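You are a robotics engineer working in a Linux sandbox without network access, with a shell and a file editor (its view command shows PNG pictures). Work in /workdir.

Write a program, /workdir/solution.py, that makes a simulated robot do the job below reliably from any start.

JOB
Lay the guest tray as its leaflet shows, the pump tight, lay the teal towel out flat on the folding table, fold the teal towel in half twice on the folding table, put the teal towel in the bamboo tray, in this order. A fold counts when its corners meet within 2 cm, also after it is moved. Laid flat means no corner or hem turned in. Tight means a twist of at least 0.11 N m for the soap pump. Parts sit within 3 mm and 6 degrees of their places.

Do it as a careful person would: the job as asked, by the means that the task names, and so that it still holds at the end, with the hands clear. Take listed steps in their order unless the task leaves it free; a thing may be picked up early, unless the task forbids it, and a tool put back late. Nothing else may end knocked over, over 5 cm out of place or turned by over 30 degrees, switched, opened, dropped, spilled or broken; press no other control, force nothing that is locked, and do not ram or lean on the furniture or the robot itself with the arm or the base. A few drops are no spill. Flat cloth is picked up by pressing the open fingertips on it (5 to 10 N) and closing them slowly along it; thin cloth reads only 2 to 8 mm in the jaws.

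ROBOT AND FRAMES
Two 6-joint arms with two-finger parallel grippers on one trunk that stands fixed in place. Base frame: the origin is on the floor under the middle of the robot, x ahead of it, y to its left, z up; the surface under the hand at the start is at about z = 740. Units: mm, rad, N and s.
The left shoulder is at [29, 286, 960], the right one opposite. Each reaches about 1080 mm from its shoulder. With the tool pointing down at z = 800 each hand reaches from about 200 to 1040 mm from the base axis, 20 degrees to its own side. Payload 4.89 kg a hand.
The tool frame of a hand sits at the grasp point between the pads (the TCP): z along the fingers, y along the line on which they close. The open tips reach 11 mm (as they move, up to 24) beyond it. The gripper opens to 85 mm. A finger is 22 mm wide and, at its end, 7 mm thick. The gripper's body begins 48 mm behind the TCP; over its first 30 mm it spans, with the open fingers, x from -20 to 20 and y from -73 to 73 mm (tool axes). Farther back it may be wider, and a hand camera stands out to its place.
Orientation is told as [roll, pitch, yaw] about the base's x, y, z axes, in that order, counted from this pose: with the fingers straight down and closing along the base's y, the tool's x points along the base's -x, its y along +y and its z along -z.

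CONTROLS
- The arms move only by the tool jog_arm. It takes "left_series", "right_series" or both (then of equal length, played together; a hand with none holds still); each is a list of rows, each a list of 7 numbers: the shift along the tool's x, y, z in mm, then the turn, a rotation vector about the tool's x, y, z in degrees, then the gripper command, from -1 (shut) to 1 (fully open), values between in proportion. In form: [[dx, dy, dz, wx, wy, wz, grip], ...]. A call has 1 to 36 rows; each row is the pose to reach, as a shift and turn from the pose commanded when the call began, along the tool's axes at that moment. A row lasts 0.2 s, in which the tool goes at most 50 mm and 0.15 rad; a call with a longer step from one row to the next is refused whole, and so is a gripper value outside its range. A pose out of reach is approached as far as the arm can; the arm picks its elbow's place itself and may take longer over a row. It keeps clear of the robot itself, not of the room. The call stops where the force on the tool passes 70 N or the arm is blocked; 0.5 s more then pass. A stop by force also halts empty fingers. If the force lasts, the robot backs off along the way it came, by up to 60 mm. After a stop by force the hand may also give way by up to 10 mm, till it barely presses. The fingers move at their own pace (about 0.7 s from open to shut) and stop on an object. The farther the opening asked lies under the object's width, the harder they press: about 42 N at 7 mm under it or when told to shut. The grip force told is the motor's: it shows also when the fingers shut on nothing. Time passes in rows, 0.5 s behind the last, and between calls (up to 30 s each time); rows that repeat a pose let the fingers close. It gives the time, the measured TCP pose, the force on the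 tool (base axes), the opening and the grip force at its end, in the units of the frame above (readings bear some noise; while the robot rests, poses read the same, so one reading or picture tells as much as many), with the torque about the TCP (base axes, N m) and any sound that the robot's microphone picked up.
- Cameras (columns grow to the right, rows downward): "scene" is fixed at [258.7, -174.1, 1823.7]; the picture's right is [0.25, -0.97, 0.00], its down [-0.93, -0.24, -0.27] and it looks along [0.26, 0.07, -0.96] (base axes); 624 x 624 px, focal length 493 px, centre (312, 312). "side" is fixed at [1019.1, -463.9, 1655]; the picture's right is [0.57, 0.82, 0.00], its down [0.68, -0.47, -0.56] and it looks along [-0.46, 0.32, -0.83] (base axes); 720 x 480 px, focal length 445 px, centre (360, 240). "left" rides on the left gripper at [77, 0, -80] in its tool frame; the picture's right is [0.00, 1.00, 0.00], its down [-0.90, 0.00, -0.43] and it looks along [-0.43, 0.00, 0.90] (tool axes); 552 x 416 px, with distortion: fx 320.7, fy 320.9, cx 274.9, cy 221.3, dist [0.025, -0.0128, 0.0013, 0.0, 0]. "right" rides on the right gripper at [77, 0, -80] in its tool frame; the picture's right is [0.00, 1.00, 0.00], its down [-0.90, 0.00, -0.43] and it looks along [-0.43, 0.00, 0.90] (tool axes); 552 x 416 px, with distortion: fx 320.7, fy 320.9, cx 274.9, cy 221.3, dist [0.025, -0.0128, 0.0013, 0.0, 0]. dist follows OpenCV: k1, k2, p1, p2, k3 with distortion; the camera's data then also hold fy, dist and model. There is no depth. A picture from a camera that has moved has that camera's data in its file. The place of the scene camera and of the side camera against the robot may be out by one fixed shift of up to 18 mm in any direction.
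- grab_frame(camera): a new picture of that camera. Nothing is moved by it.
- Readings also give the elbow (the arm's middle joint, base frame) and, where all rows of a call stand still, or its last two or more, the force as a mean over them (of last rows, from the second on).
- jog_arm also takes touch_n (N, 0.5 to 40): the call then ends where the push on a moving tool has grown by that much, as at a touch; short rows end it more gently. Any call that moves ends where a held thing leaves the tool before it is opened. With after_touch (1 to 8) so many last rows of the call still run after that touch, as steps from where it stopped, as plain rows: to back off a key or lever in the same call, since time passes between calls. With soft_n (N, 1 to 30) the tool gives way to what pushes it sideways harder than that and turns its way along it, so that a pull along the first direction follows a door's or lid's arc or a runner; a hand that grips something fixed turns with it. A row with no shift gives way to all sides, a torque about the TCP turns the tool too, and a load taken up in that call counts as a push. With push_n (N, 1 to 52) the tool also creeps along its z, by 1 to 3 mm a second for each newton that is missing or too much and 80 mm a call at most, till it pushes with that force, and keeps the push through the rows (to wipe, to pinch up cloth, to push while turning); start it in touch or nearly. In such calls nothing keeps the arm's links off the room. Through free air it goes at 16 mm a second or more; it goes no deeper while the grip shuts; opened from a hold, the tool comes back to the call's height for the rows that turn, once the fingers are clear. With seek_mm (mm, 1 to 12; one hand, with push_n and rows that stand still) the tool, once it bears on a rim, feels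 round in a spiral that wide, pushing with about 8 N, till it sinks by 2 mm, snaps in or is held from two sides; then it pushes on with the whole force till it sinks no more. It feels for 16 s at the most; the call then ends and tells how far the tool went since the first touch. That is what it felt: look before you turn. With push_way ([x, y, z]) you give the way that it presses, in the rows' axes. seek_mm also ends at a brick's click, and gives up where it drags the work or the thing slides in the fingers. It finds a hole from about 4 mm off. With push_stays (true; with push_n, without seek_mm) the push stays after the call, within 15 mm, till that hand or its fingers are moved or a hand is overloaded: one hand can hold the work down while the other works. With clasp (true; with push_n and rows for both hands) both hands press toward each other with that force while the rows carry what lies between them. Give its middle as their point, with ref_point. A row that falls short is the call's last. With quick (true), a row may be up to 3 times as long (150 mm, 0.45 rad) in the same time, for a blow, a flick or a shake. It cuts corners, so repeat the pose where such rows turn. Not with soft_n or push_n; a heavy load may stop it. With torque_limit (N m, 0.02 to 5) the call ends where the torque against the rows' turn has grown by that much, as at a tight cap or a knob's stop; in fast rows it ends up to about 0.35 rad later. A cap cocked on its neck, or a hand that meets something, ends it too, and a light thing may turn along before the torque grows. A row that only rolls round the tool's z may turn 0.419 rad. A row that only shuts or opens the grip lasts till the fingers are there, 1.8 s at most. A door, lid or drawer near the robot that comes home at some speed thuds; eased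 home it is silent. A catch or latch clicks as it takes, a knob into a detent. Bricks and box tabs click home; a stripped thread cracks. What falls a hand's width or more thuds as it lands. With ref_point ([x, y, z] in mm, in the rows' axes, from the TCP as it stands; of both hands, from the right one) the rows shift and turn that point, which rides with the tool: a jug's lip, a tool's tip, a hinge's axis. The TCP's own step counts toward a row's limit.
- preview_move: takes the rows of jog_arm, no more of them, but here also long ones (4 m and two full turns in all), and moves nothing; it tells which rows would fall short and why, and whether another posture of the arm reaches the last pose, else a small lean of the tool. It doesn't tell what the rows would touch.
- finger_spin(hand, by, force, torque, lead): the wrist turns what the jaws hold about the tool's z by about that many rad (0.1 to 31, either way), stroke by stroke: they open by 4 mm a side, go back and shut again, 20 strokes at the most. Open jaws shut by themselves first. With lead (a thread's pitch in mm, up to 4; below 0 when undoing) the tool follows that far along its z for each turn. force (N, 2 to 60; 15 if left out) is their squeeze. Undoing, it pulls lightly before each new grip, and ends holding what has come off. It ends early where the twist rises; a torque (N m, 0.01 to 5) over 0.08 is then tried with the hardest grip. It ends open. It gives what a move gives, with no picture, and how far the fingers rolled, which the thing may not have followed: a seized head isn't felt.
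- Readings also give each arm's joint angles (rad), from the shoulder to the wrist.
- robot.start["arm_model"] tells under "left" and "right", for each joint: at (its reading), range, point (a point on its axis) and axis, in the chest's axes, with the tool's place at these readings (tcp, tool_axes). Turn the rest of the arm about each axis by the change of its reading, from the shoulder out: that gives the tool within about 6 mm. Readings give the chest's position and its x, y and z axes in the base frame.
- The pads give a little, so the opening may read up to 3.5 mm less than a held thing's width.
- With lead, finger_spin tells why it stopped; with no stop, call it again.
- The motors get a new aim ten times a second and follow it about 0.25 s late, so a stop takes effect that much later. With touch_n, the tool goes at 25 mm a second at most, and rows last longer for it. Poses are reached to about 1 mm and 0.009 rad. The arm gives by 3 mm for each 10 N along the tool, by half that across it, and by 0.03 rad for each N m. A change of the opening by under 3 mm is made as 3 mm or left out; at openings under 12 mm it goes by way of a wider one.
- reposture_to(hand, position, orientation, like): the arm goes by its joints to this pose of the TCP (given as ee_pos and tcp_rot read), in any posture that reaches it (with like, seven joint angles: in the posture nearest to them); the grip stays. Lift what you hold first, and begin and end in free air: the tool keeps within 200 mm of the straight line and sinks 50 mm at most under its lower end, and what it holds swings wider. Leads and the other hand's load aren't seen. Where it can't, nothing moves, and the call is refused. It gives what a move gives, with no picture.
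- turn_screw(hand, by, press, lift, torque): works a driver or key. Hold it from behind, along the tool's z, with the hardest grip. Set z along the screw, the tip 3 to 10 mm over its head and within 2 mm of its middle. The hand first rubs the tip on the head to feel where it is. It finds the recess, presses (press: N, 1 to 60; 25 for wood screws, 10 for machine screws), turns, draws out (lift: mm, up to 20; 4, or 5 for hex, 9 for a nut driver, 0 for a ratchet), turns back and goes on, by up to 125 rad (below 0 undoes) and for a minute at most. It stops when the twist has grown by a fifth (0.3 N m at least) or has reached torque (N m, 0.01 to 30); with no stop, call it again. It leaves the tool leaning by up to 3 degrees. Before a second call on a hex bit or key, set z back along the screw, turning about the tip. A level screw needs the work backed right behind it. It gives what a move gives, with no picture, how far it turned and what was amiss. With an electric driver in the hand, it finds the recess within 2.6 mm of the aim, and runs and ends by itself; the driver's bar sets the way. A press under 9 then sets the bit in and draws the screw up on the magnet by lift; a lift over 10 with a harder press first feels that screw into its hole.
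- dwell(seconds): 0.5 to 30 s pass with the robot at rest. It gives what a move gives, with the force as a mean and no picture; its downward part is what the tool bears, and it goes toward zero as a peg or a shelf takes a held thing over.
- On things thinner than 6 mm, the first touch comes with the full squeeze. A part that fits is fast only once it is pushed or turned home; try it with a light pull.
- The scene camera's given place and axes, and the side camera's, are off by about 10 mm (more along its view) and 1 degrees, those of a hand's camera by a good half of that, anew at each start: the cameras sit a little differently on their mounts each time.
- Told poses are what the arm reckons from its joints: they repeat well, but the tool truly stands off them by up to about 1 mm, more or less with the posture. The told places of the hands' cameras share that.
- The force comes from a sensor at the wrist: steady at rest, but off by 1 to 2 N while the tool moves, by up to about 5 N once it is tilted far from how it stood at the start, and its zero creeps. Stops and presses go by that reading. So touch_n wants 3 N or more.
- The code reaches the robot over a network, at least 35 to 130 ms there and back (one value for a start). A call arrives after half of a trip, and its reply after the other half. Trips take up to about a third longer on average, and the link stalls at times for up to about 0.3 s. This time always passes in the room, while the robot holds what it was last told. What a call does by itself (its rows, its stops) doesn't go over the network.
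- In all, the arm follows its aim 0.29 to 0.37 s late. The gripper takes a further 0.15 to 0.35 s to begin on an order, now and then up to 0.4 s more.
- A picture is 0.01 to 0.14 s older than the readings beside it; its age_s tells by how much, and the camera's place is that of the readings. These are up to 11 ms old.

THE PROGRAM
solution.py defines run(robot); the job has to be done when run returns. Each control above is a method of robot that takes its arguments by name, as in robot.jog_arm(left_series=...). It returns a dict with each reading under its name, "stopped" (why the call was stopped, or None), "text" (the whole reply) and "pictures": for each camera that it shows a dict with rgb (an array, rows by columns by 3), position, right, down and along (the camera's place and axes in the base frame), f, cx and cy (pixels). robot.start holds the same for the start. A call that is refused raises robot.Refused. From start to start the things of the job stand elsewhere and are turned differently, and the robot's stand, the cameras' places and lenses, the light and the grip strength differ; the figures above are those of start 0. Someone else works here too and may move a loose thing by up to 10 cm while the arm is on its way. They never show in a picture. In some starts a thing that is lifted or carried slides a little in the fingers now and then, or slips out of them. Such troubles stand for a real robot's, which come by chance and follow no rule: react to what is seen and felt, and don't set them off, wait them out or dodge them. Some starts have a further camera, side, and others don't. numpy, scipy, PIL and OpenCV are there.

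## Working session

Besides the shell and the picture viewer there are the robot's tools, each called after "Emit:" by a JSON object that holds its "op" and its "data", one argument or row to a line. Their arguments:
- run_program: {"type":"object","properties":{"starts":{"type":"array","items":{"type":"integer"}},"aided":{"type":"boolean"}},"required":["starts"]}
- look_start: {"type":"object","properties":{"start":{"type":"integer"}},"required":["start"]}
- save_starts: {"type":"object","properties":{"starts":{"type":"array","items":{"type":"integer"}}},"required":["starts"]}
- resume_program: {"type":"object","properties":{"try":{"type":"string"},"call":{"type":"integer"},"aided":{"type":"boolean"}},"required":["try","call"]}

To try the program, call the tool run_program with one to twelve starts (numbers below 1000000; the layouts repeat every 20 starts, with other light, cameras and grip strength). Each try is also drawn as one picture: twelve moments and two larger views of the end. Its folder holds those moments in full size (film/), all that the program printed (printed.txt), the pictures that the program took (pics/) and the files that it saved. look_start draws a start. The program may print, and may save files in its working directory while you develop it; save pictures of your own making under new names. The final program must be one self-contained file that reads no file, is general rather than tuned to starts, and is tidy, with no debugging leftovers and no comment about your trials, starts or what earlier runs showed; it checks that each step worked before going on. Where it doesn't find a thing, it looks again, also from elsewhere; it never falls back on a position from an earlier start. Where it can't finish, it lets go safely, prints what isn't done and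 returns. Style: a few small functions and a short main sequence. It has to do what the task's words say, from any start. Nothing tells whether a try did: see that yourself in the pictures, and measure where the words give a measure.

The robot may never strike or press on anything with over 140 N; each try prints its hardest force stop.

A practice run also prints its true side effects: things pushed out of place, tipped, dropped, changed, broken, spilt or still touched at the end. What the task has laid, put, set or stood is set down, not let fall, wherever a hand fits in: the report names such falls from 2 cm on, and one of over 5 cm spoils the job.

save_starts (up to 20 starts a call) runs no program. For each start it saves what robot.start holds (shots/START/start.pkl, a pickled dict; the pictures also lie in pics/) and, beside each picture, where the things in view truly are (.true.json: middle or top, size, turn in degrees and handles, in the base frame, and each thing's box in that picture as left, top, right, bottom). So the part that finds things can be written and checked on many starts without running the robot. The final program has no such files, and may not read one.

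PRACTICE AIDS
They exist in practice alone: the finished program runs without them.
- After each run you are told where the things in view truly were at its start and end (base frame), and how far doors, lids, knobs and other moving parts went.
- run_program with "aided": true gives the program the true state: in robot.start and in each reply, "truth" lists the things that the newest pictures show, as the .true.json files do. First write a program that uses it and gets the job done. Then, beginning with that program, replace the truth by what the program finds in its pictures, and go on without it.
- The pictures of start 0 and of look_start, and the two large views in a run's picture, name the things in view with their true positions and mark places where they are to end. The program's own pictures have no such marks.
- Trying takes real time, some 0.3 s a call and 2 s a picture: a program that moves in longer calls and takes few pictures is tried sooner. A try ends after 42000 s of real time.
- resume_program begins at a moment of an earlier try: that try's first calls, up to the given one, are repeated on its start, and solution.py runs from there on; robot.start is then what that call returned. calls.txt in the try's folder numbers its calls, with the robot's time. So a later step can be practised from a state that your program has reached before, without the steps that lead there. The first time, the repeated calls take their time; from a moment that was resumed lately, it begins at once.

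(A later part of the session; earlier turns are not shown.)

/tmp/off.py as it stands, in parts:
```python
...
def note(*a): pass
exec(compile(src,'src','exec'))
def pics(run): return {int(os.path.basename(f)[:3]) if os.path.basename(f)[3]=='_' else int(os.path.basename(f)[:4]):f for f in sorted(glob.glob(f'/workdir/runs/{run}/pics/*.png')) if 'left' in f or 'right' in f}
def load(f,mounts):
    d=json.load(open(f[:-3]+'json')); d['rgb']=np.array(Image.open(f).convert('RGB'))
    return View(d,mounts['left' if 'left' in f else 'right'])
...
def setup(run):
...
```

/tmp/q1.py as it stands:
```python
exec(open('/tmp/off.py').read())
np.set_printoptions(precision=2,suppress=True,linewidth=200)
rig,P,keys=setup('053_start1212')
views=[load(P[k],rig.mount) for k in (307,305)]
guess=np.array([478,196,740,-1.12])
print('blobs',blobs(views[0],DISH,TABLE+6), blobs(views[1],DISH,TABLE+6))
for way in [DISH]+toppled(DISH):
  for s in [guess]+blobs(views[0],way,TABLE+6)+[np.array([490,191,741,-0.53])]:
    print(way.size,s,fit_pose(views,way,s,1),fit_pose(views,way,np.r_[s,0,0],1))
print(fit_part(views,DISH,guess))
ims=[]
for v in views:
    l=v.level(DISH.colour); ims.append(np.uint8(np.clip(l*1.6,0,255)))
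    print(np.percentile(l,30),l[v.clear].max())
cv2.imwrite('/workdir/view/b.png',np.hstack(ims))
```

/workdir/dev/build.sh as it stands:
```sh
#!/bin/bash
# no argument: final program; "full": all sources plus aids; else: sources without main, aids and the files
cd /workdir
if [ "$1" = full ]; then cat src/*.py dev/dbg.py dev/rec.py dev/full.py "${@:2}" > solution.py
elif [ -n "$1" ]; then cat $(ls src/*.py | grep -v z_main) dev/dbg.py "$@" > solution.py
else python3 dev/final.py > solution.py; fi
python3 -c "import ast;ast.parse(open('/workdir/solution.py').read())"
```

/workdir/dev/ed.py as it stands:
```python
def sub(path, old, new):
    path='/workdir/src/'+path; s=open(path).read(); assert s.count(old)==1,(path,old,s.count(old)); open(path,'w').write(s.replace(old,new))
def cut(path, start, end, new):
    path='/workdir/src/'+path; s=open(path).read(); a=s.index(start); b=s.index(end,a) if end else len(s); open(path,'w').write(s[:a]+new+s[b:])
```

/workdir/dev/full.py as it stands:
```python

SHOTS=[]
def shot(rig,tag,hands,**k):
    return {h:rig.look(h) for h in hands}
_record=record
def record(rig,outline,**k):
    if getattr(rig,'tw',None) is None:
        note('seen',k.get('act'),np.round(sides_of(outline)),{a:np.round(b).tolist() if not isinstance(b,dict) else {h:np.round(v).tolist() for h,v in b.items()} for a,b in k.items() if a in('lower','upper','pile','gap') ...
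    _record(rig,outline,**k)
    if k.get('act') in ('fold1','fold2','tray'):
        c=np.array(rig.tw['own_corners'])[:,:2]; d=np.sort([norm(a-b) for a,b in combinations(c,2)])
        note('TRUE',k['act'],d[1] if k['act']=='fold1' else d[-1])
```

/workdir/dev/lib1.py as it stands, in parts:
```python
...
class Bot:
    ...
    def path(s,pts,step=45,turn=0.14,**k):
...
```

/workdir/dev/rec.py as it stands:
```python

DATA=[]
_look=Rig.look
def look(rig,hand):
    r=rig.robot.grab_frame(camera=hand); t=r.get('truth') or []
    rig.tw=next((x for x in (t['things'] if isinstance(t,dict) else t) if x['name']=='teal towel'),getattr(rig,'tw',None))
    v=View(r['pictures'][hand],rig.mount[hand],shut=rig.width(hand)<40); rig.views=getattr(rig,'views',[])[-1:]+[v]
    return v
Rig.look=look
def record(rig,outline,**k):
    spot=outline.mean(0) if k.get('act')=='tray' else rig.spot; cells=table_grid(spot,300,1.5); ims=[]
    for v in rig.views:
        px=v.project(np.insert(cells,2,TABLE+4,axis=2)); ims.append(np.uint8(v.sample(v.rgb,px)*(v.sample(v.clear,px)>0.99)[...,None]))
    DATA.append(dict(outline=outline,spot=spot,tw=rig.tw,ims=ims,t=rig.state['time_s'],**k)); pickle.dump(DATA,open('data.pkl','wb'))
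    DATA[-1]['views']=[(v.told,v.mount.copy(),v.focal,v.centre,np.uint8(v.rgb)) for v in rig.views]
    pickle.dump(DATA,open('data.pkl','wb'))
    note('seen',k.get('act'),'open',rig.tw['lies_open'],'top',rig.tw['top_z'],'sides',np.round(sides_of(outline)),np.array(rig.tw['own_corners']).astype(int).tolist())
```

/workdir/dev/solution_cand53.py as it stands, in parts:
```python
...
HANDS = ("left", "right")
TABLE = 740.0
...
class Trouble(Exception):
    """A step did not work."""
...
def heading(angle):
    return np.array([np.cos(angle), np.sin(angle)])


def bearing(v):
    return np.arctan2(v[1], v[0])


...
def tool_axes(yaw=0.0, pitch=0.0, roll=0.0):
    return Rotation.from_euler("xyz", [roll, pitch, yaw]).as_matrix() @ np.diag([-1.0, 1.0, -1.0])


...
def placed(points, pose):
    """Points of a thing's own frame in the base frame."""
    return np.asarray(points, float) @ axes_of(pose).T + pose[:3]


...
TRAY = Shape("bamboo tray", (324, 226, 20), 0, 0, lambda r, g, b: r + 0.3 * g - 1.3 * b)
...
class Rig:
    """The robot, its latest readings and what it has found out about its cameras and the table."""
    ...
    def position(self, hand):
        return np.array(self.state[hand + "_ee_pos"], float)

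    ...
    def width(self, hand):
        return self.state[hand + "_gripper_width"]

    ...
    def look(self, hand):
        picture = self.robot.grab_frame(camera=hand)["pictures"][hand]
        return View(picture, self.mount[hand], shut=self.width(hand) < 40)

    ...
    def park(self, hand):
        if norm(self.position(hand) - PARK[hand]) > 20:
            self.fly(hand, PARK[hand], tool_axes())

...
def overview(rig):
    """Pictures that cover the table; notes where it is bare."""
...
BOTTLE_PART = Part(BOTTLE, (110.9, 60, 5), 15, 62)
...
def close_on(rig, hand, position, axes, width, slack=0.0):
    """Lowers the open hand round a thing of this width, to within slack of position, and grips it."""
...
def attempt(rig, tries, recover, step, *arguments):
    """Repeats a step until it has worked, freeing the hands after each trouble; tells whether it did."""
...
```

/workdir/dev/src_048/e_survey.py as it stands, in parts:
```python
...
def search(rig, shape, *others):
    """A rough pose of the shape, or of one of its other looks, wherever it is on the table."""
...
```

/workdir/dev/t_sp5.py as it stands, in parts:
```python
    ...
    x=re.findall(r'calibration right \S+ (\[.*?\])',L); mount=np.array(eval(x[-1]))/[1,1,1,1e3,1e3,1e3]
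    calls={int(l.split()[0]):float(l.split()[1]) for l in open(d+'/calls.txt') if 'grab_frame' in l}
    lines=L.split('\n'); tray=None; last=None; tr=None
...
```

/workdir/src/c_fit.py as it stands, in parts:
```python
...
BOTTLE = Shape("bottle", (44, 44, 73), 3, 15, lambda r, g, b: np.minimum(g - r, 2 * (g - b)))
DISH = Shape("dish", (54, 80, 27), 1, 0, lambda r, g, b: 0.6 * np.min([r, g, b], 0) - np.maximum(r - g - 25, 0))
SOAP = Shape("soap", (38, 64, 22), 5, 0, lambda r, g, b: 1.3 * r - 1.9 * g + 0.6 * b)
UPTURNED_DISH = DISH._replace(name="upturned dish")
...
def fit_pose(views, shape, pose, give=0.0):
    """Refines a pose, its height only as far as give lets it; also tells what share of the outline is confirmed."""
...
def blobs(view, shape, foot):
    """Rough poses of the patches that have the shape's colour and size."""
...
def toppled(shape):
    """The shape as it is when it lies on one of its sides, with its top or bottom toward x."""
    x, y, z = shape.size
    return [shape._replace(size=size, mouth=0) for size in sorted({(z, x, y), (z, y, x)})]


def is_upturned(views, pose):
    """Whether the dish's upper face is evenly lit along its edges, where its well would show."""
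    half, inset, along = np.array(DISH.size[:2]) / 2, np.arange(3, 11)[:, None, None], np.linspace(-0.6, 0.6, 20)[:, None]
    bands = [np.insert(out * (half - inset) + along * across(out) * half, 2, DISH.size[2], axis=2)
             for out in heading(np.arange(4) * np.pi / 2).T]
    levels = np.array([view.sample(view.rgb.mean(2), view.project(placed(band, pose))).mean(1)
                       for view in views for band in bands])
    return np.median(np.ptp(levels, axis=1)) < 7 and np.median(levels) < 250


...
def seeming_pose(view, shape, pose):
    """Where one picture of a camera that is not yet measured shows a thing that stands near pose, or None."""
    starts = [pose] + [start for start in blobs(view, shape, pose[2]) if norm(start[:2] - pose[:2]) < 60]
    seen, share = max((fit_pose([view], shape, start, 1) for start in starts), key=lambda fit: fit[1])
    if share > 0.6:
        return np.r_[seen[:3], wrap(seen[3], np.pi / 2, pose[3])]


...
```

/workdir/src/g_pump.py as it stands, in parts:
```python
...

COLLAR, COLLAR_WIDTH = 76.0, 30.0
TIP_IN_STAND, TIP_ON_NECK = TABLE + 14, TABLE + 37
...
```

```bash
cd /workdir; nproc; ls runs | sed 's/_start.*//' | sort | uniq -c | tail -14; for r in 043 045 047 049 050 051 052 053; do echo $r $(cat runs/${r}_start*/log.txt 2>/dev/null | grep -c " locate "); done; sed -n '/^def fit_part/,/^def seeming/p' src/c_fit.py; sed -n '/^def grip_lying/,/^def offer/p;/^def take_pump/,/^def drop_in/p' src/g_pump.py; cat dev/final.py
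```

```text
2
     12 039
     12 040
     12 041
     12 043
     12 044
      4 045
     12 046
     10 047
     12 048
      1 049
      1 050
      1 051
     12 052
      4 053
043 70
045 0
047 41
049 0
050 0
051 0
052 97
053 50
def fit_part(views, shape, guess):
    """The shape as it rests (upright, leaning, toppled or upturned), its pose and the confirmed share of its outline."""
    fits = [(shape, *fit_pose(views, shape, start, 1)) for start in [guess] + blobs(views[0], shape, TABLE + 6)]
    if max(share for _, _, share in fits) < 0.8:
        fits += [(way, *fit_pose(views, way, np.r_[start, 0, 0], 1))
                 for way in [shape] + toppled(shape) for start in blobs(views[0], way, TABLE + 6)]
    fits = [(way, pose, share * (pose[2] > TABLE - 6) - 0.1 * norm(pose[4:])) for way, pose, share in fits]
    way, pose, share = max(fits, key=lambda fit: fit[2] - 0.1 * (len(fit[1]) > 4))
    return UPTURNED_DISH if way is DISH and is_upturned(views, pose) else way, pose, share


def seeming_pose(view, shape, pose):
def grip_lying(rig, hand, pump):
    """Grips the lying pump by its collar or else by its tube, wherever the fingers get well past it."""
    axes = tool_axes(bearing(pump.axis))
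    for needed, (along, width) in product((7, 2), ((58, COLLAR_WIDTH), (30, 5), (10, 5))):
        point = pump.tip + along * pump.axis
        low = at(point, max(point[2] - 15, TABLE + 1) + tip_reach(width))
        rig.opening[hand] = width + 13
        rig.travel(hand, at(low, ABOVE), axes)
        touched = rig.move(hand, low, axes, touch_n=4)
        depth = point[2] + tip_reach(width) - rig.position(hand)[2]
        note("lying grip", along, touched, depth)
        if depth > needed:
            rig.shift(hand, UP * (1 + touched))
            squeeze(rig, hand, width)
            return width


def offer(rig, pump):
def take_pump(rig):
    """Gets the pump's collar into a hand that reaches the bottle, and gives that hand."""
    for _ in range(4):
        pump, hand = find_pump(rig)
        rig.places["pump"], rig.load = pump.tip, "pump"
        if pump.axis is UP:
            grip_collar(rig, hand, pump)
            rig.shift(hand, UP * 70)
            if spare_reach(hand, at(neck(rig), CLEAR + 20)) > 5:
                return hand
            set_aside(rig, hand, tipped=True)
            continue
        width = grip_lying(rig, hand, pump)
        if width is None:
            raise Trouble("the fingers find no room round the pump")
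        if hand == "left" and width == COLLAR_WIDTH:
            hand_over(rig, offer(rig, pump))
            return "right"
        set_aside(rig, hand)
    raise Trouble("no hand gets the pump to the bottle")


def drop_in(rig, hand):
import glob,re
s=''.join(open(f).read() for f in sorted(glob.glob('/workdir/src/*.py')))
print(re.sub(r'(?m)^ *(note|record)\(.*\n','',s),end='')
```

```bash
cd /workdir/dev; cat > /tmp/p60.py <<'E'
from ed import *
cut('c_fit.py','def fit_part(views, shape, guess):','def seeming_pose(','''def fit_from(views, shape, starts):
    """The best fit from these starts; one that is half right, as on the inside of a rim, is also tried from beside."""
    pose, share = max((fit_pose(views, shape, start, 1) for start in starts), key=lambda fit: fit[1])
    beside = [np.r_[pose[:2] + 8 * heading(pose[3] + quarter * np.pi / 2), TABLE + 3, pose[3]] for quarter in range(4)]
    fits = [fit_pose(views, shape, start, 1) for start in beside if 0.25 < share < 0.8]
    return max([(pose, share)] + fits, key=lambda fit: fit[1])


def fit_part(views, shape, guess):
    """The shape as it rests (upright, leaning, toppled or upturned), its pose and the confirmed share of its outline."""
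    fits = [(shape, *fit_from(views, shape, [guess] + blobs(views[0], shape, TABLE + 6)))]
    if fits[0][2] < 0.8:
        fits += [(way, *fit_pose(views, way, np.r_[start, 0, 0], 1))
                 for way in [shape] + toppled(shape) for start in blobs(views[0], way, TABLE + 6)]
    fits = [(way, pose, share * (pose[2] > TABLE - 6) - 0.1 * norm(pose[4:])) for way, pose, share in fits]
    way, pose, share = max(fits, key=lambda fit: fit[2] - 0.1 * (len(fit[1]) > 4))
    return UPTURNED_DISH if way is DISH and is_upturned(views, pose) else way, pose, share


''')
E
cat ed.py; cp -r ../src src_053; PYTHONPATH=. python3 /tmp/p60.py; sed -n '/^def fit_from/,/^def calibrate/p' ../src/c_fit.py | grep -n "def "
cat > /tmp/q2.py <<'E'
exec(open('/tmp/off.py').read())
import re,pickle
np.set_printoptions(precision=2,suppress=True,linewidth=200)
new=fit_part
old_src=open('/workdir/dev/src_053/c_fit.py').read()
exec(old_src[old_src.index('def fit_part'):old_src.index('def seeming_pose')].replace('def fit_part','def old'))
runs=sorted(os.path.basename(d) for r in ('043','047','052','053') for d in glob.glob(f'/workdir/runs/{r}_start*'))
runs=runs[int(sys.argv[1])::2]
S={s.name:s for s in (BOTTLE,DISH,SOAP)}; rnd=np.random.default_rng(0)
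for run in runs:
    D='/workdir/runs/'+run
    L=[l for l in open(D+'/log.txt') if ' locate ' in l]
    if not L: continue
    try: rig,P,keys=setup(run)
    except Exception as e: print(run,'setup failed',e); continue
    fs=[f for f in sorted(glob.glob(D+'/pics/*.png'),key=lambda f:int(os.path.basename(f).split('_')[0])) if not os.path.basename(f).startswith('000')]
    g=[float(c.split()[1]) for c in open(D+'/calls.txt') if c.split()[-1]=='grab_frame']
    if len(g)!=len(fs): print(run,'count',len(g),len(fs)); continue
    for l in L:
        m=re.match(r'\s*([\d.]+) locate (\w+) (\w+) \((.*?)\) \[(.*?)\] (\S+)',l)
        if not m: continue
        t=float(m[1]); sh=S[m[2]]; pose=np.array(eval(m[5])); 
        if float(m[6])<0.3: continue
        k=max(i for i,x in enumerate(g) if x<=t+0.45)
        views=[load(fs[i],rig.mount) for i in (k,k-1)]
        guess=np.r_[pose[:2]+rnd.normal(0,12,2),740,pose[3]+rnd.normal(0,0.6)]
        a,b=old(views,sh,guess),new(views,sh,guess)
        flag=a[0].size!=b[0].size or norm(a[1][:2]-b[1][:2])>1.5 or abs(a[2]-b[2])>0.08 or len(a[1])!=len(b[1])
        print('DIFF' if flag else 'same',run,t,m[2],'logged',m[4],pose,m[6],'| old',a[0].size,a[1],round(a[2],2),'| new',b[0].size,b[1],round(b[2],2),flush=True)
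E
(OMP_NUM_THREADS=1 python3 /tmp/q2.py 0 > /tmp/q2_0.txt 2>&1 & OMP_NUM_THREADS=1 python3 /tmp/q2.py 1 > /tmp/q2_1.txt 2>&1; wait); cat /tmp/q2_?.txt | grep -c same; cat /tmp/q2_?.txt | grep -v same | cut -c1-290
```

```text
def sub(path, old, new):
    path='/workdir/src/'+path; s=open(path).read(); assert s.count(old)==1,(path,old,s.count(old)); open(path,'w').write(s.replace(old,new))
def cut(path, start, end, new):
    path='/workdir/src/'+path; s=open(path).read(); a=s.index(start); b=s.index(end,a) if end else len(s); open(path,'w').write(s[:a]+new+s[b:])
1:def fit_from(views, shape, starts):
9:def fit_part(views, shape, guess):
20:def seeming_pose(view, shape, pose):
28:def calibrate(views, things):
217
DIFF 043_start1001 786.4 soap logged 38, 64, 22 [ 752.76 -291.22  768.81   -0.01] 0.81 | old (38, 64, 22) [ 751.69 -291.2   769.8    -0.01    0.06   -0.01] 0.81 | new (38, 64, 22) [ 752.75 -291.24  768.84   -0.  ] 0.81
DIFF 043_start1001 831.7 soap logged 38, 64, 22 [ 751.99 -294.04  767.75   -0.  ] 0.71 | old (38, 64, 22) [ 679.35 -183.22  787.84    1.56] 0.41 | new (22, 38, 64) [ 686.93 -180.98  759.16    1.64   -0.05    0.14] 0.5
DIFF 043_start1001 1012.4 soap logged 22, 64, 38 [ 681.56 -160.17  734.66    1.8     0.12    0.32] 0.77 | old (22, 38, 64) [ 687.19 -337.73  744.35    1.6     0.08   -0.16] 0.62 | new (38, 64, 22) [ 749.05 -290.02  776.51   -0.01] 0.56
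DIFF 043_start1001 1017.5 soap logged 38, 64, 22 [ 769.68 -317.69  703.95   -0.01] 0.52 | old (38, 64, 22) [ 769.03 -297.8   749.61   -0.  ] 0.58 | new (38, 64, 22) [ 752.27 -289.1   769.84   -0.  ] 0.79
DIFF 043_start1001 1023.4 soap logged 38, 64, 22 [ 709.22 -193.82  752.86    0.23] 0.33 | old (38, 64, 22) [ 708.85 -194.73  754.56    0.24] 0.36 | new (22, 64, 38) [ 704.23 -181.96  742.59    0.4     0.26    0.56] 0.41
DIFF 043_start1001 1073.7 soap logged 38, 64, 22 [ 675.22 -153.64  744.06   -1.58] 0.4 | old (38, 64, 22) [ 810.68 -215.12  749.36    0.85] 0.22 | new (38, 64, 22) [ 772.65 -301.28  746.9     0.  ] 0.53
043_start172 setup failed setting an array element with a sequence. The requested array has an inhomogeneous shape after 1 dimensions. The detected shape was (3,) + inhomogeneous part.
DIFF 043_start194 483.6 dish logged 54, 80, 27 [503.18 338.77 744.04   0.04] 1.0 | old (54, 80, 27) [513.06 339.18 744.71   0.01] 0.62 | new (54, 80, 27) [503.05 339.09 744.23   0.01] 1.0
DIFF 052_start1217 472.6 dish logged 54, 80, 27 [ 794.51 -244.86  735.67   -1.5     0.16   -0.33] 0.55 | old (54, 80, 27) [ 794.51 -244.86  735.67   -1.5     0.16   -0.33] 0.55 | new (54, 80, 27) [ 794.15 -248.3   752.29   -1.49] 0.46
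DIFF 043_start193 703.1 dish logged 54, 80, 27 [600.63 261.72 743.87   0.01] 1.0 | old (54, 80, 27) [611.9  261.9  741.11   0.01] 0.63 | new (54, 80, 27) [600.65 261.71 743.85   0.01] 1.0
043_start4 setup failed setting an array element with a sequence. The requested array has an inhomogeneous shape after 1 dimensions. The detected shape was (3,) + inhomogeneous part.
DIFF 047_start1103 62.0 bottle logged 44, 44, 73 [579.72 249.21 744.33   0.05] 0.65 | old (44, 44, 73) [582.47 251.04 744.77  -1.49   0.02   0.03] 0.74 | new (44, 44, 73) [579.72 249.24 744.25   0.05] 0.67
```

```bash
cd /workdir/dev; cat > /tmp/p61.py <<'E'
from ed import *
cut('c_fit.py','def fit_from(views, shape, starts):','def seeming_pose(','''def fits_beside(views, shape, pose):
    """Good fits from places round a pose that may have caught on the inside of a rim."""
    starts = [np.r_[pose[:2] + 8 * heading(pose[3] + quarter * np.pi / 2), TABLE + 3, pose[3]] for quarter in range(4)]
    return [fit for fit in ((shape, *fit_pose(views, shape, start, 1)) for start in starts) if fit[2] > 0.75]


def fit_part(views, shape, guess):
    """The shape as it rests (upright, leaning, toppled or upturned), its pose and the confirmed share of its outline."""
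    fits = [(shape, *fit_pose(views, shape, start, 1)) for start in [guess] + blobs(views[0], shape, TABLE + 6)]
    _, pose, share = max(fits, key=lambda fit: fit[2])
    if share < 0.8:
        fits += fits_beside(views, shape, pose)
        fits += [(way, *fit_pose(views, way, np.r_[start, 0, 0], 1))
                 for way in [shape] + toppled(shape) for start in blobs(views[0], way, TABLE + 6)]
    fits = [(way, pose, share * (pose[2] > TABLE - 6) - 0.1 * norm(pose[4:])) for way, pose, share in fits]
    way, pose, share = max(fits, key=lambda fit: fit[2] - 0.1 * (len(fit[1]) > 4))
    return UPTURNED_DISH if way is DISH and is_upturned(views, pose) else way, pose, share


''')
sub('g_pump.py','''def offer(rig, pump):''','''def grip_faces(rig, hand, pump):
    """Grips the lying pump by its collar's flat faces, for which the fingers need no room beside it."""
    axes = tool_axes(bearing(pump.axis) - np.pi / 2, 0, np.arcsin(pump.axis[2]))
    close_on(rig, hand, pump.tip + 61 * pump.axis - 20 * axes[:, 2], axes, COLLAR_HEIGHT, slack=18)
    note("faces grip", rig.position(hand), rig.width(hand))


def offer(rig, pump):''')
sub('g_pump.py','''            raise Trouble("the fingers find no room round the pump")
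''','''            grip_faces(rig, hand, pump)
''')
sub('g_pump.py','COLLAR, COLLAR_WIDTH = 76.0, 30.0','COLLAR, COLLAR_WIDTH, COLLAR_HEIGHT = 76.0, 30.0, 17.0')
E
PYTHONPATH=. python3 /tmp/p61.py; sed -i 's/^runs=runs\[/runs=[r for r in runs if r in ("043_start1001","043_start194","043_start193","052_start1217","047_start1103","053_start1212")]\nruns=runs[/' /tmp/q2.py; (OMP_NUM_THREADS=1 python3 /tmp/q2.py 0 > /tmp/q2_0.txt 2>&1 & OMP_NUM_THREADS=1 python3 /tmp/q2.py 1 > /tmp/q2_1.txt 2>&1; wait); cat /tmp/q2_?.txt | grep -c same; cat /tmp/q2_?.txt | grep -v same | cut -c1-290; python3 /tmp/q1.py | tail -3; sed -n 1,15p e13.py; ls e*.py; grep -l "rig.mount\[" e*.py
```

```text
47
DIFF 043_start1001 786.4 soap logged 38, 64, 22 [ 752.76 -291.22  768.81   -0.01] 0.81 | old (38, 64, 22) [ 751.69 -291.2   769.8    -0.01    0.06   -0.01] 0.81 | new (38, 64, 22) [ 752.75 -291.24  768.84   -0.  ] 0.81
DIFF 043_start1001 1017.5 soap logged 38, 64, 22 [ 769.68 -317.69  703.95   -0.01] 0.52 | old (38, 64, 22) [ 769.03 -297.8   749.61   -0.  ] 0.58 | new (38, 64, 22) [ 752.27 -289.1   769.84   -0.  ] 0.79
DIFF 043_start194 483.6 dish logged 54, 80, 27 [503.18 338.77 744.04   0.04] 1.0 | old (54, 80, 27) [513.06 339.18 744.71   0.01] 0.62 | new (54, 80, 27) [503.05 339.09 744.23   0.01] 1.0
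DIFF 043_start193 703.1 dish logged 54, 80, 27 [600.63 261.72 743.87   0.01] 1.0 | old (54, 80, 27) [611.9  261.9  741.11   0.01] 0.63 | new (54, 80, 27) [600.65 261.71 743.85   0.01] 1.0
DIFF 053_start1212 535.4 dish logged 27, 80, 54 [489.98 191.06 742.05  -0.53   0.23  -0.03] 0.55 | old (27, 80, 54) [489.98 191.06 742.05  -0.53   0.23  -0.03] 0.55 | new (54, 80, 27) [493.26 187.24 740.43  -0.51] 0.92
(Shape(name='dish', size=(54, 80, 27), radius=1, mouth=0, colour=<function <lambda> at 0x7f96fb018040>), array([493.26, 187.24, 740.43,  -0.51]), np.float64(0.9162790697674419))
64.27266 149.84122
67.89727 153.0

_check=check_in_tray
def check_in_tray(rig):
    r=_check(rig); rig.top=r[0]; return r
_run=run
def corners_now(rig,tag):
    rig.glance("right", placed(COMPARTMENT, rig.places[TRAY.name]), 330, rig.places[TRAY.name][3], 0.1)
    c=np.array(rig.tw['own_corners']); c=c[np.argsort(c[:,2])]
    note('PAT',tag,'xy %.1f xyz %.1f'%(spread_of(c[:,:2]),spread_of(c)),(c-c[0]).astype(int).tolist(),rig.tw['top_z'])
def run(robot):
    _run(robot); rig=RIG[0]
    if not hasattr(rig,'top'): return
    tray=rig.places[TRAY.name]; ways=np.array([-heading(tray[3]),across(heading(tray[3]))])
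    corners_now(rig,'before')
    for tag,off,force in (('corner',(15,15),4),('hem',(70,15),5),('middle',(70,70),8),('bulge',(125,20),8),('spine',(20,125),8)):
e1.py
e10.py
e11.py
e12.py
e13.py
e14.py
e15.py
e2.py
e3.py
e4.py
e5.py
e6.py
e7.py
e8.py
e9.py
ed.py
```

```bash
cd /workdir/dev; cat > /tmp/q3.py <<'E'
exec(open('/tmp/off.py').read())
rig,P,keys=setup('053_start1209')
open('/workdir/dev/e16.py','w').write(f'''
def run(robot):
    rig=Rig(robot)
    rig.mount={{k:np.array(v) for k,v in { {k:v.tolist() for k,v in rig.mount.items()} }.items()}}
    rig.places={{k:np.array(v) for k,v in { {k:v.tolist() for k,v in rig.places.items()} }.items()}}
    rig.places['pump']=np.array([480,330,754.]); rig.places['bottle']=np.r_[placed(BOTTLE_PART.place,rig.places[TRAY.name]),0.19]
    overview(rig)
    note('result',attempt(rig,6,free_hands,mount_pump))
    for hand in HANDS: rig.park(hand)
''')
E
python3 /tmp/q3.py; cd ..; dev/build.sh full dev/e16.py; sed -n 86,94p runs/053_start1209/calls.txt
```

```text
86 184.5 s jog_arm
87 184.6 s grab_frame
88 184.7 s grab_frame
89 187.3 s jog_arm
90 189.6 s jog_arm
91 189.7 s grab_frame
92 192.8 s jog_arm
93 192.9 s grab_frame
94 197.8 s jog_arm
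```

Emit:
{"op": "resume_program", "data": {
  "try": "053_start1209",
  "call": 101,
  "aided": true
}}

```text
start 1209: the program ran to its end; ended at 826 s after 276 calls; force stops 0; side effects: none; picture: runs/054_start1209/film.png
truly, at the start (base frame, mm): bamboo tray middle [488.0, -331.0, 750.0], turned -79.0 degrees; square soap bottle middle [525.0, 402.0, 788.0], turned -93.0 degrees; soap dish middle [439.0, 372.0, 757.0], turned -93.0 degrees; guest soap middle [362.0, 375.0, 755.0], turned -93.0 degrees; soap pump middle [496.0, 294.0, 771.0], turned -126.0 degrees; teal towel middle [495.0, 67.0, 762.0], its own corners [[514.0, 72.0, 743.0], [614.0, 75.0, 754.0], [448.0, 101.0, 784.0], [375.0, 160.0, 743.0]], 23% lying open; folding table top [690.0, -230.0, 740.0], turned -90.0 degrees; bamboo tray top [443.0, -339.0, 745.0], turned -79.0 degrees; soap things tray middle [444.0, 371.0, 773.0], turned -93.0 degrees; guest tray leaflet middle [846.0, -35.0, 873.0], turned -86.0 degrees
truly, at the end (base frame, mm): bamboo tray middle [488.0, -331.0, 750.0], turned -79.0 degrees; square soap bottle middle [587.0, -252.0, 789.0], turned -80.0 degrees; soap dish middle [445.0, 371.0, 757.0], turned -99.0 degrees; guest soap middle [374.0, 373.0, 755.0], turned -92.0 degrees; soap pump middle [375.0, 69.0, 752.0], turned 50.0 degrees; teal towel middle [495.0, 67.0, 762.0], its own corners [[514.0, 72.0, 743.0], [614.0, 75.0, 754.0], [448.0, 101.0, 784.0], [375.0, 160.0, 743.0]], 23% lying open; folding table top [690.0, -230.0, 740.0], turned -90.0 degrees; bamboo tray top [443.0, -339.0, 745.0], turned -79.0 degrees
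Trouble: the fingers did not close on the thing
Trouble: the fingers did not close on the thing
Trouble: the fingers did not close on the thing
Trouble: the fingers did not close on the thing
Trouble: stopped in row 7 (left hand): the held thing left the tool; the commanded pose is now the measured one
Trouble: stopped in row 5 (left hand): the held thing left the tool; the commanded pose is now the measured one
```

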